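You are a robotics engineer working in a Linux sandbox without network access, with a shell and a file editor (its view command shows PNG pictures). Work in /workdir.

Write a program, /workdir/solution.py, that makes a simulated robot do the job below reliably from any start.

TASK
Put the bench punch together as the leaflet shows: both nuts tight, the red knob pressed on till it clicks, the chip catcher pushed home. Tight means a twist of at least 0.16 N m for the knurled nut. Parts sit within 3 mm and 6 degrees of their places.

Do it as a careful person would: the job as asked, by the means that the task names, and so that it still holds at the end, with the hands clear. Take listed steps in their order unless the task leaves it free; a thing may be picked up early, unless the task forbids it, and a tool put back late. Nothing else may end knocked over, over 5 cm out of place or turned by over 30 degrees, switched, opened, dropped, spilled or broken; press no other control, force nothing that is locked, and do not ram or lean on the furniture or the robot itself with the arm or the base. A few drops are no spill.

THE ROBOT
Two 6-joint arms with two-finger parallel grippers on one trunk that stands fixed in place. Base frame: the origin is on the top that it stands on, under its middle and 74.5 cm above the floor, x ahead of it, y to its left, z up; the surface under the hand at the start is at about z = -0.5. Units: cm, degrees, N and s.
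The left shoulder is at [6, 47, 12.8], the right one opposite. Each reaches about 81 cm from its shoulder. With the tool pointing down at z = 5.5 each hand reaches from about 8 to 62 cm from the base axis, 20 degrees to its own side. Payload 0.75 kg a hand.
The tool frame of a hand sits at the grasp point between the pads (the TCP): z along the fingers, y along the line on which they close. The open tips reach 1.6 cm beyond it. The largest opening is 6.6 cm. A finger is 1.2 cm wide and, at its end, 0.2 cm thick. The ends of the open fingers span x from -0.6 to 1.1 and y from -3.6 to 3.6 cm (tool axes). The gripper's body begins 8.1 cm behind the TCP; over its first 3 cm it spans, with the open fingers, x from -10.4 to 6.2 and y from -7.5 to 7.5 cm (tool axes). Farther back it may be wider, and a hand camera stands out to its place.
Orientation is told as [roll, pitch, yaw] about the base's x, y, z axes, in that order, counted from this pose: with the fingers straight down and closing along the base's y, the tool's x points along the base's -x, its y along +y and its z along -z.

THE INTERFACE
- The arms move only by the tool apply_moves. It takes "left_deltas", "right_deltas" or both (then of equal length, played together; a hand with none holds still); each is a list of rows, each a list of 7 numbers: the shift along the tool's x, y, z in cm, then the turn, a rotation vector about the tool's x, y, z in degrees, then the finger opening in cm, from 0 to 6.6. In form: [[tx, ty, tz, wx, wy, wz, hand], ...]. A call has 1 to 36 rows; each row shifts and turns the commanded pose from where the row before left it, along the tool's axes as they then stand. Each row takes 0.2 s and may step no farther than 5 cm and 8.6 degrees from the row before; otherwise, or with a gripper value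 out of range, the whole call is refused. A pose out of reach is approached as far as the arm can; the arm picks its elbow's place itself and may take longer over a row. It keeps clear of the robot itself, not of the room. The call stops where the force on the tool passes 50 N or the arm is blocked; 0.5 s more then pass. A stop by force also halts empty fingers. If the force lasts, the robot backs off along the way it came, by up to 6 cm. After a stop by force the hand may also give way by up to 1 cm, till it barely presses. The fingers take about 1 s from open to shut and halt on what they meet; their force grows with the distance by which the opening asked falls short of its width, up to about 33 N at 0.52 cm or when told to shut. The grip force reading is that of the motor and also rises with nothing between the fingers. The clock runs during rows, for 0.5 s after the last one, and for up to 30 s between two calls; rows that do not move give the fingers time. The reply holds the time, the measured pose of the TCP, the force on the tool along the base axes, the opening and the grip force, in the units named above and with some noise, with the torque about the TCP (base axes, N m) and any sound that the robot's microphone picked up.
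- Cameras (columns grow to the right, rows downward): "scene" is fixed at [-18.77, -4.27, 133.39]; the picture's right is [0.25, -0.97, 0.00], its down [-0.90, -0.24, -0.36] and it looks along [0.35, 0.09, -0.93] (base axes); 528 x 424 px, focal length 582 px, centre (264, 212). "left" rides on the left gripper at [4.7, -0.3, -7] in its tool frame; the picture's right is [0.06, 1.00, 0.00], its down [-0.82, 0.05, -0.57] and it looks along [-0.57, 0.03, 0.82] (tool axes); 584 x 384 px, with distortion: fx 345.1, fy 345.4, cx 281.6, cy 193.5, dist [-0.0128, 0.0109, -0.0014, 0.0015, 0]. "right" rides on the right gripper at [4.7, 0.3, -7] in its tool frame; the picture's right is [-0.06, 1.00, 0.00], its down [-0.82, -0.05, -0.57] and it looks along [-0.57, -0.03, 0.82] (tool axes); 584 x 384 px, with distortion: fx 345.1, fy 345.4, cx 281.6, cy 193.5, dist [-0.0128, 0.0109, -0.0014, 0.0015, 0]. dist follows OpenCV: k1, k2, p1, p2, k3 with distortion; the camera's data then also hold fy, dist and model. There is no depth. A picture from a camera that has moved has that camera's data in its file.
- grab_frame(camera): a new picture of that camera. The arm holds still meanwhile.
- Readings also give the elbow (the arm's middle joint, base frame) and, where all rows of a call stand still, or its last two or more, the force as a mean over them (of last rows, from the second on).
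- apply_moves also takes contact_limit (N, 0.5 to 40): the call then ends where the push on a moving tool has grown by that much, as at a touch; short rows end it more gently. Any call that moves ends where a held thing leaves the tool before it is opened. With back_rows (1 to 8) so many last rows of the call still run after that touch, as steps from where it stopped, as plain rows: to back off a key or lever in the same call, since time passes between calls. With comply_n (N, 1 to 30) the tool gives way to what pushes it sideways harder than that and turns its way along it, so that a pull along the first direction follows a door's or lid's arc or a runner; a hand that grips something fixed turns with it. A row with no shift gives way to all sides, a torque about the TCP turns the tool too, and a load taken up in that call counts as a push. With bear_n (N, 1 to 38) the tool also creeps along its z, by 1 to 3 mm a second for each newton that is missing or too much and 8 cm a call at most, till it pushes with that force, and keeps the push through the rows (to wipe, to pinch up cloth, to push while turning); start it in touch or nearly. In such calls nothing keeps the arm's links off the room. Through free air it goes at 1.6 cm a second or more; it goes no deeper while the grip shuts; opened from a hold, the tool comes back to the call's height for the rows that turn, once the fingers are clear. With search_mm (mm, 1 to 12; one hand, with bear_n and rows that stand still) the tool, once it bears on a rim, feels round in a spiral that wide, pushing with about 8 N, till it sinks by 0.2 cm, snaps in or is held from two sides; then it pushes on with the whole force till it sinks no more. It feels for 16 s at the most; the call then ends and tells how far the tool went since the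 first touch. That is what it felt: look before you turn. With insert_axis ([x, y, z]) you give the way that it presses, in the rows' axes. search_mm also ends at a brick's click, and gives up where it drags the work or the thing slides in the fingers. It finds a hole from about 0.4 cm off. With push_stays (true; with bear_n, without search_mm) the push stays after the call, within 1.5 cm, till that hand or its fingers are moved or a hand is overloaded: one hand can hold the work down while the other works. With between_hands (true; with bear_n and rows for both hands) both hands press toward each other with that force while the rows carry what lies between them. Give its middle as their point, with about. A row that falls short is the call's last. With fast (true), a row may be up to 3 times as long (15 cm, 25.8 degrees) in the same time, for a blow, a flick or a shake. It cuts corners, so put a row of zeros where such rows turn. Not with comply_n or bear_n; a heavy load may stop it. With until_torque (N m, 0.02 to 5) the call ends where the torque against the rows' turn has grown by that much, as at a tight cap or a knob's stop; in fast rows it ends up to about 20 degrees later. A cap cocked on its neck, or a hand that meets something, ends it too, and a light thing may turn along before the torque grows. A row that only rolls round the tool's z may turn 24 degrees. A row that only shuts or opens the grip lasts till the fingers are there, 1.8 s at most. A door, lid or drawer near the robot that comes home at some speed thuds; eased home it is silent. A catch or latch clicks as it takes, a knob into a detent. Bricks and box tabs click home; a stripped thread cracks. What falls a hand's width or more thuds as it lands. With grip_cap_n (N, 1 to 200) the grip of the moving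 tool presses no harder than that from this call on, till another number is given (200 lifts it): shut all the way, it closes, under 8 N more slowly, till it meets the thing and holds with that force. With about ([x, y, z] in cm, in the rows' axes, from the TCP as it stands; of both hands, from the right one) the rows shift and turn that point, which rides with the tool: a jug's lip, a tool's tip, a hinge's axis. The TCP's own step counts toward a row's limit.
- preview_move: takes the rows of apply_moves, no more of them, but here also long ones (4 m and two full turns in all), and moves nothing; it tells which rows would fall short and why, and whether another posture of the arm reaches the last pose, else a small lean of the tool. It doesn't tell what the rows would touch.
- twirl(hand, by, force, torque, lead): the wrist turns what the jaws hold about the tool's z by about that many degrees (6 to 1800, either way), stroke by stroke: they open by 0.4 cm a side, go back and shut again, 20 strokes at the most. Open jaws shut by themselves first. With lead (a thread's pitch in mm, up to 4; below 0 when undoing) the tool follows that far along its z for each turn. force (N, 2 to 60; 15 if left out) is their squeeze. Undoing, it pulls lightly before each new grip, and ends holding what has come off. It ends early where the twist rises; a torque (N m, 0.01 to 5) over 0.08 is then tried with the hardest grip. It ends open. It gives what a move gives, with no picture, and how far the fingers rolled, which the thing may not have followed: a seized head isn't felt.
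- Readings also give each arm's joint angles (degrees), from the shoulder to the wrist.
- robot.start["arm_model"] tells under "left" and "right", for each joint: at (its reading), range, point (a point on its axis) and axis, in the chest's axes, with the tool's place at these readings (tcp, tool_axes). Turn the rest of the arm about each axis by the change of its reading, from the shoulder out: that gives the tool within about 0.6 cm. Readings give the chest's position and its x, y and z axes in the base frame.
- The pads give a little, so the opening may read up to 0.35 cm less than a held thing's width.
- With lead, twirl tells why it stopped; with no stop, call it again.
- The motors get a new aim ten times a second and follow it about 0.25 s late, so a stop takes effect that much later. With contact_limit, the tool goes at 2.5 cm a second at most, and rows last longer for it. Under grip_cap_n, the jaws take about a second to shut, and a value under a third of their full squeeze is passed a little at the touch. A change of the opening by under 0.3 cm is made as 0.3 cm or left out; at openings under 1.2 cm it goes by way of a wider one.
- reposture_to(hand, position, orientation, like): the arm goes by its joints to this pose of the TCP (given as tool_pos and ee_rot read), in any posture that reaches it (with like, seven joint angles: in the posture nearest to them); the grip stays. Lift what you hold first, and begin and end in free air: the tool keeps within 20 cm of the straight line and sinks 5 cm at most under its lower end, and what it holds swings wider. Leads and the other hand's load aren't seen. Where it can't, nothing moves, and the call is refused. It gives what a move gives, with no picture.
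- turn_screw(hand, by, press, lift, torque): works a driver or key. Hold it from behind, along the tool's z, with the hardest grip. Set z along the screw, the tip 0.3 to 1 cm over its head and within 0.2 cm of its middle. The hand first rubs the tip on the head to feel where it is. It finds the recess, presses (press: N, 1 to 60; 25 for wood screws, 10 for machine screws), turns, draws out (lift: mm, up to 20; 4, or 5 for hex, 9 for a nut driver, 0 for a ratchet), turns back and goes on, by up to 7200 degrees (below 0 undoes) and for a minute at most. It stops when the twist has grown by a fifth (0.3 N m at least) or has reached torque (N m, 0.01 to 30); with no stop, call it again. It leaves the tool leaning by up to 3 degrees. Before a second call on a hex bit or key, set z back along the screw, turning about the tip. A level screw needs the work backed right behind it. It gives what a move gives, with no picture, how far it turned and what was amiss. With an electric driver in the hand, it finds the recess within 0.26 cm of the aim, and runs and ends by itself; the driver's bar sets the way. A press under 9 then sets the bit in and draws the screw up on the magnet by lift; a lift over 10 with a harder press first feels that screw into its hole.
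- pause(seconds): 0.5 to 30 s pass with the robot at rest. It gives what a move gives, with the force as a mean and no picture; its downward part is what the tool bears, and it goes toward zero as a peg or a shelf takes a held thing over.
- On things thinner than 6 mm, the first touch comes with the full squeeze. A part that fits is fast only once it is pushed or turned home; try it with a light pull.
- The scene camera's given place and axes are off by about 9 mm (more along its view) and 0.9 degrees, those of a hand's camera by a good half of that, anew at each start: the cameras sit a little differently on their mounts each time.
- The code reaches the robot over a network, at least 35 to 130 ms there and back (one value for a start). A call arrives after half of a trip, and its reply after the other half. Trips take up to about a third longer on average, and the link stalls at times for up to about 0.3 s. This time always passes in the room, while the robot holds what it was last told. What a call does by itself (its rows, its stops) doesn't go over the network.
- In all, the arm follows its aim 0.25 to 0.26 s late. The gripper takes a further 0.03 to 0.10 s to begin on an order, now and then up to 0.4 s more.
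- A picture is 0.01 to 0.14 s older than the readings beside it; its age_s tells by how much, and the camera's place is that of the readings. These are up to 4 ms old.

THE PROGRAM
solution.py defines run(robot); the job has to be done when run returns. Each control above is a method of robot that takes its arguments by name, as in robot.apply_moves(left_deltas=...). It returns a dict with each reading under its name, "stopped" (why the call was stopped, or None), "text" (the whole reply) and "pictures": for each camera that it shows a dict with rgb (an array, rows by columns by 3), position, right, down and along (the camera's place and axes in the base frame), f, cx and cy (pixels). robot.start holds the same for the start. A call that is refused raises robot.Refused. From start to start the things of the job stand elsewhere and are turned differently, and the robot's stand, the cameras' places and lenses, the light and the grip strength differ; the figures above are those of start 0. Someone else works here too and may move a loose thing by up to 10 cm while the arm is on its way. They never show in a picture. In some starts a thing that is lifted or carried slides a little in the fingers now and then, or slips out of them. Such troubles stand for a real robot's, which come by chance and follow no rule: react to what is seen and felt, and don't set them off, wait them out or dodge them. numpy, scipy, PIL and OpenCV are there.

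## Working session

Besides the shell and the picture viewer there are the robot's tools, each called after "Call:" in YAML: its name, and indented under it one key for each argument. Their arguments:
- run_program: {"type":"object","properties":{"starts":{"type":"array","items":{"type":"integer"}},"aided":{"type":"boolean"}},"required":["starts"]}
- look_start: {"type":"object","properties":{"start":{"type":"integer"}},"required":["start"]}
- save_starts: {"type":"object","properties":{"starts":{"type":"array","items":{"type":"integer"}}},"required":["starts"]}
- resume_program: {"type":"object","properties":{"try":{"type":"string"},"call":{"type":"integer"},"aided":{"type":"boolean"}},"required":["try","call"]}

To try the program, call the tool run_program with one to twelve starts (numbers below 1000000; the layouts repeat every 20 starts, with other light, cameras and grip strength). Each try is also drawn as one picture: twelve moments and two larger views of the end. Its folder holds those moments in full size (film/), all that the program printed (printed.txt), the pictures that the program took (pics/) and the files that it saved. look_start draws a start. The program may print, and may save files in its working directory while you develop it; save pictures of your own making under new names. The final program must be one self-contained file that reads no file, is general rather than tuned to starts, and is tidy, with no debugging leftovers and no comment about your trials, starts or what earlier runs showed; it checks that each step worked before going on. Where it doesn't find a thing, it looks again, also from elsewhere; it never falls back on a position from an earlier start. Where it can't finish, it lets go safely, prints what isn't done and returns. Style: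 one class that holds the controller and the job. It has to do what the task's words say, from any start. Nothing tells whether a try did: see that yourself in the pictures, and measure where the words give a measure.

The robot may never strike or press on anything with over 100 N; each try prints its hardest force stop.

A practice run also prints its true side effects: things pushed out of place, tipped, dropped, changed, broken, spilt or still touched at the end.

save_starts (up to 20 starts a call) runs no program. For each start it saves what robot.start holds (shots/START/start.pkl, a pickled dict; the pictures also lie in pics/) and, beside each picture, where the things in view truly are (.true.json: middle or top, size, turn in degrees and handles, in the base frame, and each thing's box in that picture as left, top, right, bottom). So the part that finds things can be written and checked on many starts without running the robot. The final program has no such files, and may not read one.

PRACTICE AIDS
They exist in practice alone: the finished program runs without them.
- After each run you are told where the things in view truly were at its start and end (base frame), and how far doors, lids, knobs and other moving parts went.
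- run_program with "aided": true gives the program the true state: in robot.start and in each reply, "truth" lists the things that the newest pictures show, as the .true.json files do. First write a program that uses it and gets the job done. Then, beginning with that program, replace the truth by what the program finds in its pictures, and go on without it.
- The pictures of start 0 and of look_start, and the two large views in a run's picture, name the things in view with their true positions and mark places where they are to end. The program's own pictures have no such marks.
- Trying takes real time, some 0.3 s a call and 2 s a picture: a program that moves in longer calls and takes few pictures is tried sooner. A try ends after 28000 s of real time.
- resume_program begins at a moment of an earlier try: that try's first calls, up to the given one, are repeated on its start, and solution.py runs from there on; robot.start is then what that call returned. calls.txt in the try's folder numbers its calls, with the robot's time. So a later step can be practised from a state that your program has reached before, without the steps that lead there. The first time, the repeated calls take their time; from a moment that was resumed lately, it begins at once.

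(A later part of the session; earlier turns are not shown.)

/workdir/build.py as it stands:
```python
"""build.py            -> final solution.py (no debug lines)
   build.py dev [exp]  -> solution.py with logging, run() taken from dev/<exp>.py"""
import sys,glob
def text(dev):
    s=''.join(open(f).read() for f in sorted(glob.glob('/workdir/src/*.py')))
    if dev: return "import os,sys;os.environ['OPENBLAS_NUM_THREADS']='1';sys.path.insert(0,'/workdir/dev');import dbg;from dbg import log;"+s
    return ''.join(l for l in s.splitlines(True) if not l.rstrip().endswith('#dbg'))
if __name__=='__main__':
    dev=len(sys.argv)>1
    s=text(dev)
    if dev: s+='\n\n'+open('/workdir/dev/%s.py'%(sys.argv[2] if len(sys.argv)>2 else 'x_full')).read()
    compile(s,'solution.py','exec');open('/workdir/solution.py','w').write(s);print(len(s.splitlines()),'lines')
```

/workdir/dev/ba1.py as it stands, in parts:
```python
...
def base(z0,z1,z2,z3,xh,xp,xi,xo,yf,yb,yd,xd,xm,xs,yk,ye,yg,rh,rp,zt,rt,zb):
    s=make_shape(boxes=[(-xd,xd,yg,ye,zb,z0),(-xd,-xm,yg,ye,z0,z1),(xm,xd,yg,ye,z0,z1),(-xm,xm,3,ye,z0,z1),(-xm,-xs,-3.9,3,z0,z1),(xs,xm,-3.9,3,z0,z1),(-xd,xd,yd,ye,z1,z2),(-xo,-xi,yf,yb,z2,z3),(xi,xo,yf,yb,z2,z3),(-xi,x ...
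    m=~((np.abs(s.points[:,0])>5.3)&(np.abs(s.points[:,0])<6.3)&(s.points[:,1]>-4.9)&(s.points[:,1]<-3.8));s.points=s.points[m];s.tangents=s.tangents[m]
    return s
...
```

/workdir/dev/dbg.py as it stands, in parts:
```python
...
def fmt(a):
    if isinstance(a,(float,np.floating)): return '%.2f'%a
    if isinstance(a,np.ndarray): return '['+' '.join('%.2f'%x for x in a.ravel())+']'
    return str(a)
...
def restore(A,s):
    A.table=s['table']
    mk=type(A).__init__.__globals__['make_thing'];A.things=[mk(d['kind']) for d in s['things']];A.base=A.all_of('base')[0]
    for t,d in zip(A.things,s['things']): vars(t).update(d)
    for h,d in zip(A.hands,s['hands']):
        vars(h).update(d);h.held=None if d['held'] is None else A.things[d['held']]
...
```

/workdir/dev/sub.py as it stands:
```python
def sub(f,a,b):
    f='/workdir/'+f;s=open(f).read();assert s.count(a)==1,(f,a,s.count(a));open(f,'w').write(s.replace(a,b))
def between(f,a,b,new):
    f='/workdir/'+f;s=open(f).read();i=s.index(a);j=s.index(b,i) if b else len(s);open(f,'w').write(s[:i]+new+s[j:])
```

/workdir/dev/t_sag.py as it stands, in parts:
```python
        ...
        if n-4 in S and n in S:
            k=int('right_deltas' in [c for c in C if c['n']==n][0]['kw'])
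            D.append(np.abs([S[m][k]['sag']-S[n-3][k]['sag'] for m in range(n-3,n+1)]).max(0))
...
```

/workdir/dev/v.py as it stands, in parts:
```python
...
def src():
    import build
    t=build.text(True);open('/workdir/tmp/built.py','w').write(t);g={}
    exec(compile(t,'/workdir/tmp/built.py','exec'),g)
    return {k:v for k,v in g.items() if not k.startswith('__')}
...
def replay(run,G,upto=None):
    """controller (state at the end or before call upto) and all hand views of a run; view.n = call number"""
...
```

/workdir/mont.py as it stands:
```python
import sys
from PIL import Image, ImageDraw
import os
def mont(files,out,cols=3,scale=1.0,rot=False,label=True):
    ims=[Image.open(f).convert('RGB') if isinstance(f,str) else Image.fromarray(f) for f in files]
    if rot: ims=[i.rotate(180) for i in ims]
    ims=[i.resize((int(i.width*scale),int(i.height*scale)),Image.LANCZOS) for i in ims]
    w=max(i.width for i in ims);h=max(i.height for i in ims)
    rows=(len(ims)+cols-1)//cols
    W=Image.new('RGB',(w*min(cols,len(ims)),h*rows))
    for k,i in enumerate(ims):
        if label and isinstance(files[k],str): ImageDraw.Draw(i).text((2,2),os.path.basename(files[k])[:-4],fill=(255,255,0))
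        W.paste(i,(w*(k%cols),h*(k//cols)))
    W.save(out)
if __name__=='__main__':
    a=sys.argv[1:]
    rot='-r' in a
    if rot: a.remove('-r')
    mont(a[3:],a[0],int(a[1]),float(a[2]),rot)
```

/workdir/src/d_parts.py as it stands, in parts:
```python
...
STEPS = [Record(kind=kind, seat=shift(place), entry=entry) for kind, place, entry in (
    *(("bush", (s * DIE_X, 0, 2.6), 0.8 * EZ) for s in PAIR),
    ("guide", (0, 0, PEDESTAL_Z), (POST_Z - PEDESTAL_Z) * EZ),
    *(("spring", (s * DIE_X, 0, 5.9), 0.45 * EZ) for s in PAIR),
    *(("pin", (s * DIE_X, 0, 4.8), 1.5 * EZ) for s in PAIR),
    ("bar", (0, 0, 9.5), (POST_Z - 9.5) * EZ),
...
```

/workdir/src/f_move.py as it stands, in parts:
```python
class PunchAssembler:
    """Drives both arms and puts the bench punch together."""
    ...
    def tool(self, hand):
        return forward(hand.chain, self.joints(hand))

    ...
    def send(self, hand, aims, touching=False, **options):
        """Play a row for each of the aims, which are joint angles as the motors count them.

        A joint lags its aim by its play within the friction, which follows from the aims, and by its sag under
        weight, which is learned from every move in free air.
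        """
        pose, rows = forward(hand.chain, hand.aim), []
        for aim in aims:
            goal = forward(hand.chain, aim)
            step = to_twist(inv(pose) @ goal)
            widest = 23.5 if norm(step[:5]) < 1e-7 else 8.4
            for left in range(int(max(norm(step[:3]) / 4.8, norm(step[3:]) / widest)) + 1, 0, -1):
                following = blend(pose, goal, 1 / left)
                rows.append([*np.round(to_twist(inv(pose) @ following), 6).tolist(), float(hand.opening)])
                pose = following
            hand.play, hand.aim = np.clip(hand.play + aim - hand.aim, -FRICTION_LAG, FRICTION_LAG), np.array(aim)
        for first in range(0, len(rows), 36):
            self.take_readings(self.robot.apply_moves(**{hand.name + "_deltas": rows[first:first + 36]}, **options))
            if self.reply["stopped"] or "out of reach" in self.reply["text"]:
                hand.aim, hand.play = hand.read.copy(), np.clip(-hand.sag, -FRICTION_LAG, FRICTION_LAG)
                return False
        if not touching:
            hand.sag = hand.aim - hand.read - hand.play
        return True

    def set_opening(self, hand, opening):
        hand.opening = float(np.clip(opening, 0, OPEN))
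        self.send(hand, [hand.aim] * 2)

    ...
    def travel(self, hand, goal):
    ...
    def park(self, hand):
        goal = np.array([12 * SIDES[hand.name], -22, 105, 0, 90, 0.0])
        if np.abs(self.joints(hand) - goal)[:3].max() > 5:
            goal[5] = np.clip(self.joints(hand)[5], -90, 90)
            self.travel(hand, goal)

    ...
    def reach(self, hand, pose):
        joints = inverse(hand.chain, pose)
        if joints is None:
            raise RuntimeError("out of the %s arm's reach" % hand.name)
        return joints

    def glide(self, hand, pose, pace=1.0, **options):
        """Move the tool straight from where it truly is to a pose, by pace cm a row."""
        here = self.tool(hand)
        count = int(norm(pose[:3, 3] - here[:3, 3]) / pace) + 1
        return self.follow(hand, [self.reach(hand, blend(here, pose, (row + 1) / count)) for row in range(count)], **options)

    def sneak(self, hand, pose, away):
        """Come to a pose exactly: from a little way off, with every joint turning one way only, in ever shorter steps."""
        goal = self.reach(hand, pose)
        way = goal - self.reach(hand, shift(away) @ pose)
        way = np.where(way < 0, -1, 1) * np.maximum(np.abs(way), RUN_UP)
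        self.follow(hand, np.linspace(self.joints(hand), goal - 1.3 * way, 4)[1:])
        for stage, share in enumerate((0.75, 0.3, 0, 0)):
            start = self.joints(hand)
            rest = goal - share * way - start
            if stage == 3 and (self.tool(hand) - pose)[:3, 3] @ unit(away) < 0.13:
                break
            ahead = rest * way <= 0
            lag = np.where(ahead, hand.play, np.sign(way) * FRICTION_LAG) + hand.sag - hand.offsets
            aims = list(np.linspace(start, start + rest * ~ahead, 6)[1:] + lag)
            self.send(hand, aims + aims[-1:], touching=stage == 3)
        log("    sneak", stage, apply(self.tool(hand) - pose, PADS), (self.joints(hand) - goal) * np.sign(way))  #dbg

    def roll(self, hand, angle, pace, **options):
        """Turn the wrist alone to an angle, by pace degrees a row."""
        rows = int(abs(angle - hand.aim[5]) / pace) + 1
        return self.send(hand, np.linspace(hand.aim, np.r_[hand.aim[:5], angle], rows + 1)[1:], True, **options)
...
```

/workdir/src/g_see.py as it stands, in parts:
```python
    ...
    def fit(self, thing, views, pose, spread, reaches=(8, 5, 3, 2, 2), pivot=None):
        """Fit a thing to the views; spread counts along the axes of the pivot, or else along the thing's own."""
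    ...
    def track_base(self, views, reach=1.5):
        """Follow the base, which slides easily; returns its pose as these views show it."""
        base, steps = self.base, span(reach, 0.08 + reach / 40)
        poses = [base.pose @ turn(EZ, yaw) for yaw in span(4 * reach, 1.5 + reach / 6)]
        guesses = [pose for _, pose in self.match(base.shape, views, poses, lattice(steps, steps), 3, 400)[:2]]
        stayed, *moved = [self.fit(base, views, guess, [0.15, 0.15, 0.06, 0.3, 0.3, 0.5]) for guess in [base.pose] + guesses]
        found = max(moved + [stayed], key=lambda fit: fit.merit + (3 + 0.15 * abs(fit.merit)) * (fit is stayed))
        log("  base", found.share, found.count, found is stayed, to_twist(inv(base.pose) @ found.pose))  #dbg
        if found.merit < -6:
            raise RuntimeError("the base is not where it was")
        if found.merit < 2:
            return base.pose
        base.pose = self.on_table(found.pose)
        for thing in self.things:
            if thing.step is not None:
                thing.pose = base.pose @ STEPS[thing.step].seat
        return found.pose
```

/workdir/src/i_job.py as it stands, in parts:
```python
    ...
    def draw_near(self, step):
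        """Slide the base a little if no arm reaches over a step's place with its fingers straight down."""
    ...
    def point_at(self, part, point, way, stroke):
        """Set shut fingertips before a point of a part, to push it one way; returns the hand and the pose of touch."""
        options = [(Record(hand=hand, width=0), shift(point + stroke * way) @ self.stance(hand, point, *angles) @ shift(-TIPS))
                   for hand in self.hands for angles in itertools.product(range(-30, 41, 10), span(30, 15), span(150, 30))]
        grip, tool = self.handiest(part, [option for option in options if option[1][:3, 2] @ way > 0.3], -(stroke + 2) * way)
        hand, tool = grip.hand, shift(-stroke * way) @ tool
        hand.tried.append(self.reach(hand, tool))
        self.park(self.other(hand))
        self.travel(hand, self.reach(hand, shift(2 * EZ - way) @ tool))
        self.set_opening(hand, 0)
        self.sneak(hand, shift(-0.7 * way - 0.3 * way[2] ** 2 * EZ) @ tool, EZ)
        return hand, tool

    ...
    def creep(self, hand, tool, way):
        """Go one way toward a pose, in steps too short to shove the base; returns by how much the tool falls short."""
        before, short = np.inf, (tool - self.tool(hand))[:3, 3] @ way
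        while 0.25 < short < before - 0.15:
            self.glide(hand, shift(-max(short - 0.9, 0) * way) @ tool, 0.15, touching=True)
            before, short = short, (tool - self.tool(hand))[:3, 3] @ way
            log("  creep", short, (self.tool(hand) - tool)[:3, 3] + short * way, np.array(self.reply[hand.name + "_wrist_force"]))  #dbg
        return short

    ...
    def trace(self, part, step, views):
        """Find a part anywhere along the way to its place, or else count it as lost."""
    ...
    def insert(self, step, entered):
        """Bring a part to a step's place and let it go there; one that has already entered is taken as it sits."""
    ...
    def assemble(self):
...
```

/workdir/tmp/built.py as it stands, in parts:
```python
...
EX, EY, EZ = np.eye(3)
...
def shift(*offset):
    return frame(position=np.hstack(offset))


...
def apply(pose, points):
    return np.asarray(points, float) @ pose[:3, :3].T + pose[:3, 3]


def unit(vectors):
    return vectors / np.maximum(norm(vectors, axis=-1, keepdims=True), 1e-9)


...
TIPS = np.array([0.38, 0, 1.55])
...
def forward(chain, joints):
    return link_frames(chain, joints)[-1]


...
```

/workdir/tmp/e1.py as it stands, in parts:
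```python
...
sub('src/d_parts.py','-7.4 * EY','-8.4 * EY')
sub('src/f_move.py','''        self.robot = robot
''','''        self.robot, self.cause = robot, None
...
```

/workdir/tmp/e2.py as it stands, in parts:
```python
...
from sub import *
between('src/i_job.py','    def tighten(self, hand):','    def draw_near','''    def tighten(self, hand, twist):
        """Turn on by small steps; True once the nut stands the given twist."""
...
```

```bash
cd /workdir/dev && cat > t_calls.py <<'E'
"""t_calls.py run a b : tip position in the base's frame, force, lag for calls a..b"""
from v import *
import dbg
G=src();globals().update(G)
run=sys.argv[1];A,V,C=replay(run,G);S={c['n']:c for c in C}
for n in range(int(sys.argv[2]),int(sys.argv[3])+1):
    c=S[n]
    if c['name']!='apply_moves': print(n,c['name']);continue
    dbg.restore(A,pickle.loads(S.get(n+1,c)['state']));h=A.hands['right_deltas' in c['kw']];B=inv(A.base.pose)
    T=B@A.tool(h);R=B@forward(h.chain,h.aim+h.offsets)
    print(n,h.name[0],len(c['kw'][h.name+'_deltas']),'tip',dbg.fmt(apply(T,TIPS)),'z',dbg.fmt(T[:3,2]),'lead',dbg.fmt(apply(R-T,TIPS)),'F',c['reply'][h.name+'_wrist_force'],'w',h.width,'sag',dbg.fmt(h.sag) if len(sys.argv)>4 else '')
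E
python3 t_calls.py 024_start35 678 692 s
```

```text
678 grab_frame
679 l 2 tip [-0.09 -7.80 1.17] z [0.00 0.26 -0.97] lead [-0.23 -0.58 4.52] F [-3.5, 8.1, 1.8] w 3.4 sag [-0.23 -1.16 -0.16 0.25 0.86 -0.96]
680 l 8 tip [-0.07 -8.30 4.57] z [-0.00 0.27 -0.96] lead [0.39 -2.37 -1.73] F [1.8, -4.2, -3.5] w 3.4 sag [-0.06 -0.49 -0.21 0.52 1.23 -1.21]
681 l 8 tip [0.23 -10.19 2.77] z [0.05 0.41 -0.91] lead [0.08 -0.48 0.07] F [0.2, 0.2, 3.1] w 3.4 sag [-0.16 -1.24 -0.16 1.51 0.84 -1.89]
682 l 2 tip [0.25 -10.19 2.77] z [0.06 0.42 -0.91] lead [0.33 0.10 -0.18] F [-1.2, -1.0, 2.3] w 0.0 sag [-0.21 -1.29 -0.11 1.65 0.70 -2.15]
683 l 4 tip [0.21 -9.80 2.40] z [0.04 0.41 -0.91] lead [-0.03 -0.46 -0.22] F [1.2, 0.9, 2.2] w 0.0 sag [-0.05 -1.43 -0.09 1.15 0.83 -1.88]
684 l 6 tip [0.21 -9.76 2.14] z [0.04 0.42 -0.91] lead [-0.19 -0.59 -0.58] F [-1.1, 0.1, 4.3] w 0.0 sag [0.07 -1.31 0.22 0.73 0.22 -1.31]
685 l 6 tip [0.15 -9.72 2.08] z [0.04 0.43 -0.90] lead [-0.26 -0.81 -1.37] F [-3.3, 4.7, 13.5] w 0.0 sag [0.12 -0.59 0.35 0.88 -0.38 -1.34]
686 l 6 tip [-0.05 -9.58 1.97] z [0.03 0.44 -0.90] lead [0.09 -1.13 -1.99] F [-5.9, 10.5, 27.4] w 0.0 sag [0.06 0.44 0.08 2.43 -0.03 -2.83]
687 l 6 tip [-0.16 -9.48 1.99] z [0.03 0.44 -0.90] lead [0.10 0.47 -1.67] F [-9.2, 13.3, 29.5] w 0.0 sag [0.06 0.44 0.08 2.43 -0.03 -2.83]
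688 l 9 tip [-0.29 -9.28 2.11] z [0.03 0.42 -0.91] lead [0.19 0.58 -1.77] F [2.2, -2.6, 1.9] w 0.0 sag [0.06 0.44 0.08 2.43 -0.03 -2.83]
689 l 10 tip [-0.41 -9.17 2.00] z [0.02 0.41 -0.91] lead [0.45 0.84 0.09] F [-11.5, 22.9, 29.0] w 0.0 sag [0.06 0.44 0.08 2.43 -0.03 -2.83]
690 l 5 tip [-0.37 -8.97 2.10] z [0.02 0.41 -0.91] lead [-0.21 -0.54 -0.53] F [0.7, 5.8, 7.8] w 0.0 sag [0.06 0.44 0.08 2.43 -0.03 -2.83]
691 l 5 tip [-0.38 -9.00 2.10] z [0.01 0.40 -0.91] lead [-0.29 -3.31 2.26] F [-1.9, -0.9, 5.2] w 0.02 sag [0.06 0.44 0.08 2.43 -0.03 -2.83]
692 l 10 tip [-0.62 -12.36 3.89] z [0.01 0.38 -0.93] lead [-1.56 7.09 10.20] F [4.2, -4.6, -3.2] w 0.0 sag [-0.44 0.08 -0.57 0.61 0.17 -1.15]
```

```bash
cd /workdir && cat > tmp/e3.py <<'E'
import sys;sys.path.insert(0,'/workdir/dev')
from sub import *
sub('src/f_move.py','''        goal = self.reach(hand, pose)
        way = goal''','''        goal, sag = self.reach(hand, pose), hand.sag
        way = goal''')
sub('src/f_move.py','''            self.send(hand, aims + aims[-1:], touching=stage == 3)
''','''            self.send(hand, aims + aims[-1:], touching=stage == 3)
            if (self.tool(hand) - forward(hand.chain, goal - share * way))[:3, 3] @ unit(away) > 0.6 + share:
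                hand.sag = sag
                self.glide(hand, shift(away) @ self.tool(hand))
                raise RuntimeError("the %s hand met something" % hand.name)
''')
sub('src/g_see.py','''key=lambda fit: fit.merit + (3 + 0.15 * abs(fit.merit)) * (fit is stayed))''','''key=lambda fit: max(1.15 * fit.merit + 3, 11) if fit is stayed else fit.merit)''')
sub('src/i_job.py','''        self.travel(hand, self.reach(hand, shift(2 * EZ - way) @ tool))
        self.set_opening(hand, 0)
        self.sneak(hand, shift(-0.7 * way - 0.3 * way[2] ** 2 * EZ) @ tool, EZ)
''','''        ready = shift(-way * [1.6, 1.6, 0.4]) @ tool
        self.travel(hand, self.reach(hand, shift(2 * EZ) @ ready))
        self.set_opening(hand, 0)
        self.sneak(hand, ready, EZ)
''')
E
python3 tmp/e3.py; cat > dev/x_cat.py <<'E'
def run(robot):
    robot=dbg.Spy(robot);A=PunchAssembler(robot);dbg._S['A']=A
    global TRIES
    TRIES=2
    o=A.open_steps;A.open_steps=lambda:[n for n in o() if n==11]
    try:
        A.assemble()
        for n in (8,9): A.draw_near(STEPS[n])
        for h in A.hands: A.park(h)
    except Exception: log(dbg.trace());print('EXC')
E
python3 build.py dev x_cat
```

```text
1769 lines
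```

Call:
run_program:
  starts: [0,2,13,19,27,29]
  aided: true

```text
start 0: the program ran to its end; ended at 335 s after 147 calls; force stops 0; side effects: none; picture: runs/025_start0/film.png
truly, at the start (base frame, cm): bench punch base middle [31.2, 5.2, 5.4], turned 178.0 degrees; chip catcher middle [26.9, 46.1, 1.2], turned -37.0 degrees; guide block middle [45.5, 35.6, 2.2], turned -88.0 degrees; press bar middle [37.9, 35.2, 2.3], turned -88.0 degrees; die bush middle [22.0, -19.5, 1.1], turned -13.0 degrees; punch spring middle [41.4, -25.4, 1.5], turned -176.0 degrees; cutter pin middle [24.7, -24.1, 2.6], turned -132.0 degrees; die bush middle [35.0, -19.0, 1.2], turned 79.0 degrees; punch spring middle [43.8, -9.1, 0.7], turned 133.0 degrees; cutter pin middle [40.6, -20.7, 2.6], turned 80.0 degrees; knurled nut middle [22.7, -9.1, 0.2], turned -113.0 degrees; knurled nut middle [32.1, -11.3, 0.6], turned 56.0 degrees; palm knob middle [26.6, 29.7, 1.6], turned 29.0 degrees; punch parts board middle [35.2, -20.6, 1.3], turned -92.0 degrees; punch bar board middle [35.7, 35.1, 0.4], turned -88.0 degrees; punch leaflet middle [62.3, 17.1, 12.7], turned -92.0 degrees
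truly, at the end (base frame, cm): bench punch base middle [30.9, 2.8, 5.4], turned -169.0 degrees; chip catcher middle [29.4, 10.0, 1.4], turned -167.0 degrees; guide block middle [45.5, 35.6, 2.2], turned -88.0 degrees; press bar middle [37.9, 35.2, 2.3], turned -88.0 degrees; die bush middle [22.0, -19.5, 1.1], turned -13.0 degrees; punch spring middle [41.4, -25.4, 1.5], turned -176.0 degrees; cutter pin middle [24.7, -24.1, 2.6], turned -132.0 degrees; die bush middle [35.0, -19.0, 1.2], turned 79.0 degrees; punch spring middle [43.8, -9.1, 0.7], turned 133.0 degrees; cutter pin middle [40.6, -20.7, 2.6], turned 80.0 degrees; knurled nut middle [22.7, -9.1, 0.2], turned -113.0 degrees; knurled nut middle [32.1, -11.3, 0.6], turned 56.0 degrees; palm knob middle [26.6, 29.7, 1.6], turned 29.0 degrees; punch bar board middle [35.7, 35.1, 0.4], turned -88.0 degrees; punch parts board middle [35.2, -20.6, 1.3], turned -92.0 degrees
The bench punch is together.

start 2: the program ran to its end; ended at 293 s after 135 calls; force stops 0; side effects: pp drawer is still touched; picture: runs/025_start2/film.png
truly, at the start (base frame, cm): bench punch base middle [28.4, 2.4, 5.8], turned -77.0 degrees; chip catcher middle [25.2, 33.8, 1.5], turned 97.0 degrees; guide block middle [43.2, 41.3, 2.3], turned -89.0 degrees; press bar middle [32.6, 34.7, 2.3], turned -83.0 degrees; die bush middle [41.1, -15.3, 1.5], turned 71.0 degrees; punch spring middle [21.2, -14.4, 1.8], turned -4.0 degrees; cutter pin middle [20.6, -17.6, 3.0], turned 96.0 degrees; die bush middle [36.7, -10.5, 0.7], turned 65.0 degrees; punch spring middle [24.5, -25.6, 1.8], turned -54.0 degrees; cutter pin middle [38.0, -22.8, 3.0], turned 158.0 degrees; knurled nut middle [26.9, -12.9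, 1.1], turned 77.0 degrees; knurled nut middle [17.8, -28.9, 0.9], turned -32.0 degrees; palm knob middle [25.8, 24.4, 2.0], turned 176.0 degrees; punch bar board middle [34.1, 31.5, 0.7], turned -83.0 degrees; punch parts board middle [32.5, -22.5, 1.6], turned -94.0 degrees; punch leaflet middle [60.3, 1.2, 13.1], turned -91.0 degrees
truly, at the end (base frame, cm): bench punch base middle [28.4, 2.4, 5.8], turned -77.0 degrees; chip catcher middle [30.8, 55.7, 25.6], turned 12.0 degrees; guide block middle [43.2, 41.3, 2.3], turned -89.0 degrees; press bar middle [32.6, 34.7, 2.3], turned -83.0 degrees; die bush middle [41.1, -15.3, 1.5], turned 71.0 degrees; punch spring middle [21.2, -14.4, 1.8], turned -4.0 degrees; cutter pin middle [20.6, -17.6, 3.0], turned 96.0 degrees; die bush middle [36.7, -10.5, 0.7], turned 65.0 degrees; punch spring middle [24.5, -25.6, 1.8], turned -54.0 degrees; cutter pin middle [38.0, -22.8, 3.0], turned 158.0 degrees; knurled nut middle [26.9, -12.9, 1.1], turned 77.0 degrees; knurled nut middle [17.8, -28.9, 0.9], turned -32.0 degrees; palm knob middle [25.8, 24.4, 2.0], turned 176.0 degrees; punch bar board middle [34.1, 31.5, 0.7], turned -83.0 degrees; punch parts board middle [32.5, -22.5, 1.6], turned -94.0 degrees
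Stopped, as no clear way for the left arm. Not fitted: catcher.

start 13: the program ran to its end; ended at 288 s after 128 calls; force stops 0; side effects: pp drawer is still touched; picture: runs/025_start13/film.png
truly, at the start (base frame, cm): bench punch base middle [27.7, -5.5, 5.8], turned 92.0 degrees; chip catcher middle [19.3, 28.9, 1.5], turned 172.0 degrees; guide block middle [37.9, 35.2, 2.1], turned -94.0 degrees; press bar middle [30.9, 24.4, 2.6], turned -81.0 degrees; die bush middle [43.7, -22.2, 1.4], turned -175.0 degrees; punch spring middle [43.4, -30.6, 1.8], turned -48.0 degrees; cutter pin middle [29.8, -33.5, 2.9], turned 151.0 degrees; die bush middle [28.2, -38.5, 1.4], turned -81.0 degrees; punch spring middle [23.3, -29.1, 1.8], turned -6.0 degrees; cutter pin middle [37.2, -22.9, 2.9], turned -47.0 degrees; knurled nut middle [28.8, -29.2, 1.3], turned -34.0 degrees; knurled nut middle [41.8, -37.4, 1.3], turned -73.0 degrees; palm knob middle [22.1, 19.0, 1.9], turned -159.0 degrees; punch parts board middle [36.5, -30.2, 1.6], turned -83.0 degrees; punch bar board middle [28.7, 24.1, 0.7], turned -81.0 degrees; punch leaflet middle [59.7, -4.2, 13.0], turned -84.0 degrees
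truly, at the end (base frame, cm): bench punch base middle [27.7, -5.5, 5.8], turned 92.0 degrees; chip catcher middle [28.3, -49.8, 22.7], turned 33.0 degrees; guide block middle [37.9, 35.2, 2.1], turned -94.0 degrees; press bar middle [30.9, 24.4, 2.6], turned -81.0 degrees; die bush middle [43.7, -22.2, 1.4], turned -175.0 degrees; punch spring middle [43.4, -30.6, 1.8], turned -48.0 degrees; cutter pin middle [29.8, -33.5, 2.9], turned 151.0 degrees; die bush middle [28.2, -38.5, 1.4], turned -81.0 degrees; punch spring middle [23.3, -29.1, 1.8], turned -6.0 degrees; cutter pin middle [37.2, -22.9, 2.9], turned -47.0 degrees; knurled nut middle [28.8, -29.2, 1.3], turned -34.0 degrees; knurled nut middle [41.8, -37.4, 1.3], turned -73.0 degrees; palm knob middle [22.1, 19.0, 1.9], turned -159.0 degrees; punch parts board middle [36.5, -30.2, 1.6], turned -83.0 degrees; punch bar board middle [28.7, 24.1, 0.7], turned -81.0 degrees
Stopped, as out of the right arm's reach. Not fitted: catcher.

start 19: the program ran to its end; ended at 256 s after 122 calls; force stops 1, the hardest at 61 N; side effects: none; picture: runs/025_start19/film.png
truly, at the start (base frame, cm): bench punch base middle [31.7, 3.6, 5.3], turned 154.0 degrees; chip catcher middle [28.0, 41.5, 1.0], turned 113.0 degrees; guide block middle [47.9, 41.0, 1.8], turned 72.0 degrees; press bar middle [38.4, 33.5, 2.2], turned -95.0 degrees; die bush middle [27.3, -22.3, 1.0], turned 151.0 degrees; punch spring middle [32.1, -11.7, 1.3], turned -54.0 degrees; cutter pin middle [38.6, -27.1, 2.5], turned -104.0 degrees; die bush middle [32.3, -23.2, 1.0], turned 172.0 degrees; punch spring middle [42.0, -11.4, 1.3], turned -129.0 degrees; cutter pin middle [41.9, -17.7, 2.5], turned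 92.0 degrees; knurled nut middle [23.3, -9.7, 0.8], turned 41.0 degrees; knurled nut middle [19.8, -20.0, 0.8], turned -65.0 degrees; punch parts board middle [32.5, -18.5, 1.1], turned -96.0 degrees; punch bar board middle [36.2, 33.7, 0.2], turned -95.0 degrees; punch leaflet middle [60.6, 0.7, 12.6], turned -93.0 degrees
truly, at the end (base frame, cm): bench punch base middle [33.4, 5.5, 5.3], turned 155.0 degrees; chip catcher middle [37.1, 13.6, 0.5], turned 151.0 degrees; guide block middle [47.9, 41.0, 1.8], turned 72.0 degrees; press bar middle [38.4, 33.5, 2.2], turned -95.0 degrees; die bush middle [27.3, -22.3, 1.0], turned 151.0 degrees; punch spring middle [32.1, -11.7, 1.3], turned -54.0 degrees; cutter pin middle [38.6, -27.1, 2.5], turned -104.0 degrees; die bush middle [32.3, -23.2, 1.0], turned 172.0 degrees; punch spring middle [42.0, -11.4, 1.3], turned -129.0 degrees; cutter pin middle [41.9, -17.7, 2.5], turned 92.0 degrees; knurled nut middle [23.3, -9.7, 0.8], turned 41.0 degrees; knurled nut middle [19.8, -20.0, 0.8], turned -65.0 degrees; palm knob middle [25.3, 23.9, 1.5], turned 5.0 degrees; punch parts board middle [32.5, -18.5, 1.1], turned -96.0 degrees; punch bar board middle [36.2, 33.7, 0.2], turned -95.0 degrees; punch leaflet middle [60.6, 0.7, 12.6], turned -93.0 degrees
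Stopped, as no clear way for the left arm. Not fitted: catcher.
EXC

start 27: the program ran to its end; ended at 201 s after 88 calls; force stops 0; side effects: none; picture: runs/025_start27/film.png
truly, at the start (base frame, cm): bench punch base middle [29.4, 2.9, 5.3], turned -177.0 degrees; chip catcher middle [20.5, 38.1, 1.1], turned -122.0 degrees; guide block middle [41.4, 30.7, 2.1], turned -89.0 degrees; press bar middle [33.8, 30.6, 2.2], turned -89.0 degrees; die bush middle [23.8, -26.4, 1.0], turned 137.0 degrees; punch spring middle [21.1, -18.5, 1.4], turned -30.0 degrees; cutter pin middle [36.1, -19.6, 2.5], turned 167.0 degrees; die bush middle [34.9, -24.9, 1.0], turned 172.0 degrees; punch spring middle [36.9, -28.7, 1.4], turned 153.0 degrees; cutter pin middle [42.5, -26.5, 2.5], turned 79.0 degrees; knurled nut middle [25.3, -14.6, 0.9], turned -120.0 degrees; knurled nut middle [36.7, -14.1, 0.9], turned 77.0 degrees; palm knob middle [21.9, 20.5, 1.5], turned 65.0 degrees; punch parts board middle [34.5, -21.7, 1.2], turned -88.0 degrees; punch bar board middle [31.6, 30.6, 0.3], turned -89.0 degrees; punch leaflet middle [58.9, 9.8, 12.6], turned -85.0 degrees
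truly, at the end (base frame, cm): bench punch base middle [29.4, 2.9, 5.3], turned -177.0 degrees; chip catcher middle [20.5, 38.1, 1.1], turned -122.0 degrees; guide block middle [41.4, 30.7, 2.1], turned -89.0 degrees; press bar middle [33.8, 30.6, 2.2], turned -89.0 degrees; die bush middle [23.8, -26.4, 1.0], turned 137.0 degrees; punch spring middle [21.1, -18.5, 1.4], turned -30.0 degrees; cutter pin middle [36.1, -19.6, 2.5], turned 167.0 degrees; die bush middle [34.9, -24.9, 1.0], turned 172.0 degrees; punch spring middle [36.9, -28.7, 1.4], turned 153.0 degrees; cutter pin middle [42.5, -26.5, 2.5], turned 79.0 degrees; knurled nut middle [25.3, -14.6, 0.9], turned -120.0 degrees; knurled nut middle [36.7, -14.1, 0.9], turned 77.0 degrees; palm knob middle [21.9, 20.5, 1.5], turned 65.0 degrees; punch bar board middle [31.6, 30.6, 0.3], turned -89.0 degrees; punch parts board middle [34.5, -21.7, 1.2], turned -88.0 degrees
Stopped, as the left hand met something. Not fitted: catcher.

start 29: the program ran to its end; ended at 333 s after 154 calls; force stops 0; side effects: none; picture: runs/025_start29/film.png
truly, at the start (base frame, cm): bench punch base middle [33.1, -1.0, 5.0], turned -180.0 degrees; chip catcher middle [23.9, 27.3, 0.8], turned 91.0 degrees; guide block middle [42.0, 26.5, 1.8], turned -88.0 degrees; press bar middle [34.4, 26.2, 1.9], turned -88.0 degrees; die bush middle [25.0, -34.7, 0.7], turned -153.0 degrees; punch spring middle [30.4, -16.0, -0.1], turned -179.0 degrees; cutter pin middle [29.5, -22.8, 2.2], turned -9.0 degrees; die bush middle [35.0, -19.3, 0.7], turned 87.0 degrees; punch spring middle [38.0, -26.2, 1.1], turned 137.0 degrees; cutter pin middle [39.9, -10.7, 1.4], turned 49.0 degrees; knurled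 nut middle [19.9, -21.8, 0.1], turned -25.0 degrees; knurled nut middle [21.5, -28.0, 0.6], turned 82.0 degrees; palm knob middle [21.4, 13.9, 1.2], turned -8.0 degrees; punch parts board middle [34.5, -26.3, 0.9], turned -88.0 degrees; punch bar board middle [32.2, 26.1, 0.0], turned -88.0 degrees; punch leaflet middle [59.2, -2.6, 12.3], turned -86.0 degrees
truly, at the end (base frame, cm): bench punch base middle [32.5, -2.0, 5.0], turned -174.0 degrees; chip catcher middle [9.2, 12.1, 0.0], turned 0.0 degrees; guide block middle [42.0, 26.5, 1.8], turned -88.0 degrees; press bar middle [34.4, 26.2, 1.9], turned -88.0 degrees; punch spring middle [30.4, -16.0, -0.1], turned -179.0 degrees; cutter pin middle [29.5, -22.8, 2.2], turned -9.0 degrees; die bush middle [35.0, -19.3, 0.7], turned 87.0 degrees; cutter pin middle [39.9, -10.7, 1.4], turned 49.0 degrees; knurled nut middle [19.9, -21.8, 0.1], turned -25.0 degrees; palm knob middle [21.4, 13.9, 1.2], turned -8.0 degrees; punch parts board middle [34.5, -26.3, 0.9], turned -88.0 degrees; punch bar board middle [32.2, 26.1, 0.0], turned -88.0 degrees
Stopped, as no clear way for the left arm. Not fitted: catcher.
```

```bash
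cd /workdir; for r in runs/025_*; do echo == $r; grep -v -E "sneak|back|spot|calibrated|flat|leaflet|stops so far|creep|bear" $r/log.txt | cut -c1-170 | tail -32; done
```

```text
== runs/025_start0
  62   108   34 bench [0.04 0.06 -0.16 -0.89 -1.03 -1.41] [-0.13 0.07 -0.16 -0.74 0.44 2.03] -0.52 [31.37 5.04] 177.93
  67   151   83 inspect catcher 2 catcher 0.61 49.80 tilt 2.08 [27.32 45.90 0.29] [0.06 -0.07 -0.01]
  67   151   84 plan catcher 0.51 l7:1.6 l9:0.2 [31.53 9.51]
  70   164   84   before grip 0.46 81.64 [-0.05 -0.03 0.01 0.00 0.21 0.28]
  75   172   84   gripped catcher 2.29 2.36
  77   175   84   in hand catcher 0.50 47.91 True [0.05 -0.13 -0.02 0.03 -1.26 -0.30]
  80   185   84   in hand catcher 0.85 81.02 True [-0.05 0.05 0.13 -1.14 -0.35 -1.29]
  80   185   85   base 0.54 28.00 True [0.02 0.03 0.00 -0.05 -0.01 0.01]
  90   203   85   in hand catcher 0.75 65.31 False [0.01 -0.03 -0.02 -0.37 -4.09 0.29]
  90   203   85   base 0.50 20.00 True [0.00 0.12 0.04 -0.08 0.09 -0.14]
  90   203   85   slid [-0.29 -6.48 0.27 -2.87 0.08 0.23] TRUE [-0.13 -7.61 1.70]t2 y177 base [-0.15 0.09 0.02]
  93   209   85   in hand catcher 0.79 73.88 False [-0.11 0.01 0.17 0.86 3.99 0.46]
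  93   209   85   base 0.56 26.67 True [0.00 0.37 0.10 -0.19 -0.04 0.06]
 115   262   85   in hand catcher 0.79 45.91 True [0.11 0.00 -0.05 0.12 0.26 0.48]
 115   262   85   base 0.33 38.12 True [0.08 -0.15 -0.04 0.06 0.04 -0.02]
 115   262   85   slid [-1.28 -3.55 0.69 0.02 0.86 1.62] TRUE [0.05 -7.30 1.90]t4 y180 base [0.97 -2.54 0.02]
 133   296   86   base 0.85 1063.06 False [-1.23 3.31 0.01 0.10 -0.05 0.69]
 133   296   86 confirm catcher 0.48 98.62 0.05 [0.03 -0.07 0.05 -2.58 -1.80 0.95] TRUE [0.17 -7.30 1.90]t4 y-179 base [-0.15 0.21 0.02]
 133   296   86 DONE 11 catcher
 134   303   87 draw -2.29 2.55 [2.05 -1.95 0.00 0.00 0.00 16.00] left
 136   310   87   before grip 0.73 384.96 [-0.05 -0.03 -0.02 -0.11 0.03 -0.03]
 141   318   87   gripped base 4.99 4.95
 146   329   88   base 0.74 737.84 False [-0.01 0.47 -0.06 -0.06 -0.57 -2.62]
== runs/025_start13
  78   177   55   in hand catcher 0.75 60.96 True [-0.00 0.00 0.01 -0.01 -0.01 0.05]
  87   196   56 inspect catcher 2 catcher 0.66 56.98 tilt 0.96 [13.05 -10.05 -0.26] [0.01 0.02 -0.05]
  87   196   57 plan catcher 0.44 r0:1.6 r0:0.1 [32.87 -4.67]
  89   200   57   before grip 0.61 78.39 [0.04 0.05 -0.01 0.02 0.06 -0.03]
  94   208   57   gripped catcher 2.30 2.36
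  96   211   57   in hand catcher 0.66 73.84 True [0.01 -0.04 0.04 0.41 0.31 0.36]
  98   218   58   in hand catcher 0.54 117.07 False [-0.49 0.05 0.88 0.50 -22.63 -0.20]
  98   218   58   base 0.00 0 True [-0.00 -0.00 0.00 0.00 0.00 -0.00]
  98   218   58 TROUBLE 11 out of the right arm's reach
 101   230   58   in hand catcher 0.63 157.79 True [-0.09 0.00 0.02 0.87 1.99 0.32]
 107   240   59   base 0.89 774.09 True [-0.00 -0.01 0.02 -0.12 -0.01 0.06]
 111   248   60 inspect catcher 2 catcher 0.72 77.01 tilt 0.86 [13.02 -10.36 -0.19] [0.02 -0.36 0.08]
 111   248   61 plan catcher 1.25 r9:1.6 r9:0.9 [33.07 -4.66]
 113   255   61   before grip 0.47 59.64 [-0.01 0.06 -0.01 0.02 0.05 -0.52]
 118   263   61   gripped catcher 2.30 2.36
 120   266   61   in hand catcher 0.68 78.50 False [0.06 -0.08 0.02 0.17 -0.56 0.79]
 122   273   61   in hand catcher 0.63 136.52 False [-0.10 -0.02 -0.08 1.10 -11.08 -0.41]
 122   273   61   base 0.00 0 True [0.00 0.00 0.00 0.00 0.00 -0.00]
 127   281   62 TROUBLE 11 the right hand met something
  File "solution.py", line 1744, in assemble
    self.free_hands(STEPS[self.open_steps()[0]])
    ~~~~~~~~~~~~~~~^^^^^^^^^^^^^^^^^^^^^^^^^^^^^
  File "solution.py", line 1703, in free_hands
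    self.glide(hand, shift(LIFT) @ self.tool(hand), 0.4)
    ~~~~~~~~~~^^^^^^^^^^^^^^^^^^^^^^^^^^^^^^^^^^^^^^^^^^
  File "solution.py", line 732, in glide
    return self.follow(hand, [self.reach(hand, blend(here, pose, (row + 1) / count)) for row in range(count)], **options)
                              ~~~~~~~~~~^^^^^^^^^^^^^^^^^^^^^^^^^^^^^^^^^^^^^^^^^^^^
  File "solution.py", line 725, in reach
    raise RuntimeError("out of the %s arm's reach" % hand.name)
RuntimeError: out of the right arm's reach

== runs/025_start19
 118   241   70   slid [-0.24 -9.03 1.06 -5.97 0.53 0.73] TRUE [0.02 -7.47 2.50]t13 y153 base [0.96 2.41 0.07]
 120   244   70 TROUBLE 11 the catcher would not go in
 121   247   71 TROUBLE 11 no clear way for the left arm
  File "solution.py", line 1744, in assemble
    self.free_hands(STEPS[self.open_steps()[0]])
    ~~~~~~~~~~~~~~~^^^^^^^^^^^^^^^^^^^^^^^^^^^^^
  File "solution.py", line 1705, in free_hands
    self.put_down(hand, self.best_turned(hand, self.free_places(part), LIFT))
    ~~~~~~~~~~~~~^^^^^^^^^^^^^^^^^^^^^^^^^^^^^^^^^^^^^^^^^^^^^^^^^^^^^^^^^^^^
  File "solution.py", line 1375, in put_down
    self.carry(hand, shift(0, 0, 2.5) @ pose)
    ~~~~~~~~~~^^^^^^^^^^^^^^^^^^^^^^^^^^^^^^^
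  File "solution.py", line 1372, in carry
    self.travel(hand, self.reach(hand, pose @ inv(hand.grip)))
    ~~~~~~~~~~~^^^^^^^^^^^^^^^^^^^^^^^^^^^^^^^^^^^^^^^^^^^^^^^
  File "solution.py", line 700, in travel
    raise RuntimeError("no clear way for the %s arm" % hand.name)
RuntimeError: no clear way for the left arm

 121   247   72 draw -1.36 2.29 [0.23 1.79 0.00 0.00 0.00 -12.00] left
  File "solution.py", line 1767, in run
    for n in (8,9): A.draw_near(STEPS[n])
                    ~~~~~~~~~~~^^^^^^^^^^
  File "solution.py", line 1539, in draw_near
    hand = self.grasp(base, grip, tool)
  File "solution.py", line 1325, in grasp
    self.travel(hand, self.reach(hand, tool @ shift(0, 0, -3)))
    ~~~~~~~~~~~^^^^^^^^^^^^^^^^^^^^^^^^^^^^^^^^^^^^^^^^^^^^^^^^
  File "solution.py", line 704, in travel
    raise RuntimeError("the %s arm was stopped on its way" % hand.name)
RuntimeError: the left arm was stopped on its way

== runs/025_start2
  94   210   57   base 0.00 0 True [0.00 0.00 0.00 0.00 0.00 0.00]
 104   228   57   in hand catcher 0.55 68.16 True [-0.00 0.00 -0.00 0.05 0.26 0.03]
 104   228   58   base 0.00 0 True [0.00 0.00 0.00 0.00 0.00 0.00]
 104   228   58   slid [0.04 -6.68 0.50 -5.94 -0.16 -0.21] TRUE [0.00 -7.62 2.00]t6 y-77 base [-0.05 -0.11 -0.04]
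 107   234   58   in hand catcher 0.60 75.01 True [0.00 -0.00 0.00 -0.07 0.05 -0.02]
 107   234   58   base 0.00 0 True [0.00 0.00 0.00 0.00 0.00 0.00]
 117   251   58   in hand catcher 0.56 70.18 True [0.00 0.00 -0.00 -0.03 0.71 -0.20]
 117   251   58   base 0.00 0 True [0.00 0.00 0.00 0.00 0.00 0.00]
 117   251   58   slid [0.08 -7.07 0.46 -5.49 -0.16 -0.09] TRUE [0.13 -7.95 2.00]t6 y-77 base [-0.05 -0.11 -0.04]
 120   256   58   in hand catcher 0.60 74.89 True [-0.00 0.00 0.00 0.03 0.04 0.02]
 120   256   58   base 0.00 0 True [0.00 0.00 0.00 0.00 0.00 0.00]
 130   274   58   in hand catcher 0.57 69.61 True [0.00 0.00 -0.00 0.12 0.88 -0.03]
 130   274   59   base 0.00 0 True [0.00 0.00 0.00 0.00 0.00 0.00]
 130   274   59   slid [0.04 -6.71 0.47 -5.38 0.01 -0.70] TRUE [0.10 -7.64 2.00]t6 y-77 base [-0.05 -0.11 -0.04]
 132   279   59 TROUBLE 11 the catcher would not go in
 133   282   59 TROUBLE 11 no clear way for the left arm
  File "solution.py", line 1744, in assemble
    self.free_hands(STEPS[self.open_steps()[0]])
    ~~~~~~~~~~~~~~~^^^^^^^^^^^^^^^^^^^^^^^^^^^^^
  File "solution.py", line 1705, in free_hands
    self.put_down(hand, self.best_turned(hand, self.free_places(part), LIFT))
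    ~~~~~~~~~~~~~^^^^^^^^^^^^^^^^^^^^^^^^^^^^^^^^^^^^^^^^^^^^^^^^^^^^^^^^^^^^
  File "solution.py", line 1375, in put_down
    self.carry(hand, shift(0, 0, 2.5) @ pose)
    ~~~~~~~~~~^^^^^^^^^^^^^^^^^^^^^^^^^^^^^^^
  File "solution.py", line 1372, in carry
    self.travel(hand, self.reach(hand, pose @ inv(hand.grip)))
    ~~~~~~~~~~~^^^^^^^^^^^^^^^^^^^^^^^^^^^^^^^^^^^^^^^^^^^^^^^
  File "solution.py", line 700, in travel
    raise RuntimeError("no clear way for the %s arm" % hand.name)
RuntimeError: no clear way for the left arm

== runs/025_start27
  62   108   37 bench [1.63 0.07 0.33 -3.28 0.30 0.74] [-0.06 -0.08 0.07 1.01 -1.13 0.92] -0.74 [29.59 2.93] -176.21
  67   150   58 inspect catcher 2 catcher 0.60 38.72 tilt 0.12 [20.22 37.93 -0.07] [-0.17 -0.06 -0.20]
  67   150   59 plan catcher 2.62 l0:2.8 l0:1.1 [29.31 7.19]
  69   160   59   before grip 0.53 105.86 [-0.11 0.06 0.01 -0.06 0.12 -0.27]
  72   163   59   >> apply_moves None left hand out of reach, approached as far as the arm can: row 1 (row 1: the arm would meet the robot's body; short by 0.3 cm and 1.0
  73   165   59 TROUBLE 11 the left hand met something
  76   173   61   base 0.84 736.60 True [-0.04 0.02 0.08 0.26 -0.19 0.06]
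  80   182   61 inspect catcher 2 catcher 0.67 47.14 tilt 0.23 [20.28 37.96 -0.03] [0.06 0.03 0.04]
  80   182   62 plan catcher 3.83 l0:4.0 l0:1.1 [29.34 7.18]
  82   190   62   before grip 0.55 114.86 [-0.05 0.07 -0.01 -0.03 -0.30 0.05]
  83   190   62   >> apply_moves None left hand out of reach, approached as far as the arm can: row 3 (row 3: the arm would meet the robot's body; short by 0.4 cm and 0.0
  84   192   62   >> apply_moves None left hand out of reach, approached as far as the arm can: row 1 (row 1: the arm would meet the robot's body; short by 0.5 cm and 1.0
  85   192   62   >> apply_moves None left hand out of reach, approached as far as the arm can: row 1 (row 1: the arm would meet the robot's body; short by 0.6 cm and 1.0
  86   194   62 TROUBLE 11 the left hand met something
== runs/025_start29
  75   167   56   gripped catcher 2.29 2.36
  77   170   56   in hand catcher 0.57 64.30 True [0.07 -0.08 0.03 -0.54 0.80 0.03]
  79   177   56   in hand catcher 0.49 55.74 True [-0.02 0.00 0.02 0.18 0.02 0.33]
  79   177   56   base 0.00 0 True [0.00 0.00 0.00 0.00 0.00 0.00]
  88   192   57   in hand catcher 0.66 75.14 True [0.02 0.02 -0.07 0.72 3.02 -0.25]
  88   192   57   base 0.00 0 True [0.00 0.00 0.00 0.00 0.00 0.00]
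  88   192   57   slid [-0.04 -6.48 0.12 -3.75 0.15 0.13] TRUE [-0.06 -7.50 1.50]t1 y-180 base [0.18 0.39 0.16]
  91   198   57   in hand catcher 0.69 79.48 True [-0.05 0.02 0.08 0.64 0.84 0.20]
  91   198   57   base 0.00 0 True [0.00 0.00 0.00 0.00 0.00 0.00]
 100   213   57   in hand catcher 0.62 71.33 True [0.00 0.01 -0.04 -0.35 2.68 -0.59]
 100   213   57   base 0.00 0 True [0.00 0.00 0.00 0.00 0.00 0.00]
 100   213   57   slid [-0.04 -6.58 0.07 -4.31 -0.94 0.95] TRUE [-0.06 -7.50 1.60]t1 y-179 base [0.18 0.39 0.16]
 103   218   57   in hand catcher 0.58 67.14 True [0.02 -0.01 -0.02 0.08 0.91 -0.49]
 103   218   57   base 0.00 0 True [0.00 0.00 0.00 0.00 0.00 0.00]
 112   234   58   in hand catcher 0.59 65.07 True [0.02 -0.03 -0.06 -0.43 2.57 0.51]
 112   234   58   base 0.00 0 True [0.00 0.00 0.00 0.00 0.00 0.00]
 112   234   58   slid [-0.09 -6.52 0.20 -4.14 -0.77 0.07] TRUE [-0.06 -7.50 1.60]t1 y180 base [0.18 0.39 0.16]
 115   239   58   in hand catcher 0.62 69.81 True [0.00 0.01 -0.01 0.03 -0.70 0.23]
 115   239   58   base 0.00 0 True [0.00 0.00 0.00 0.00 0.00 0.00]
 124   254   58   in hand catcher 0.62 68.07 True [-0.01 -0.01 -0.02 -0.19 3.44 0.01]
 124   254   58   base 0.00 0 True [0.00 0.00 0.00 0.00 0.00 0.00]
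 124   254   58   slid [-0.05 -6.41 0.13 -3.85 -0.72 0.38] TRUE [0.04 -7.40 1.50]t0 y180 base [0.18 0.39 0.16]
 126   259   58 TROUBLE 11 the catcher would not go in
 130   273   59   in hand catcher 0.45 49.91 True [-0.01 -0.03 0.02 -0.06 -1.12 -0.08]
 136   284   60   base 0.83 701.81 True [0.05 -0.00 -0.02 -0.06 0.17 -0.04]
 140   292   60 inspect catcher 2 catcher 0.59 48.29 tilt 0.52 [9.13 11.87 -1.05] [0.00 -0.16 0.03]
 140   292   61 plan catcher 0.62 l0:1.5 l0:0.3 [32.90 3.54]
 140   292   61 TROUBLE 11 no clear way for the left arm
 141   300   62 draw -2.05 2.39 [2.48 3.02 0.00 0.00 0.00 -6.00] right
 143   308   62   before grip 0.72 372.15 [-0.07 0.03 -0.04 0.02 0.07 -0.07]
 148   316   62   gripped base 5.00 4.95
 153   328   62   base 0.87 841.24 False [-0.06 -2.18 -0.28 0.39 -1.57 12.11]
```

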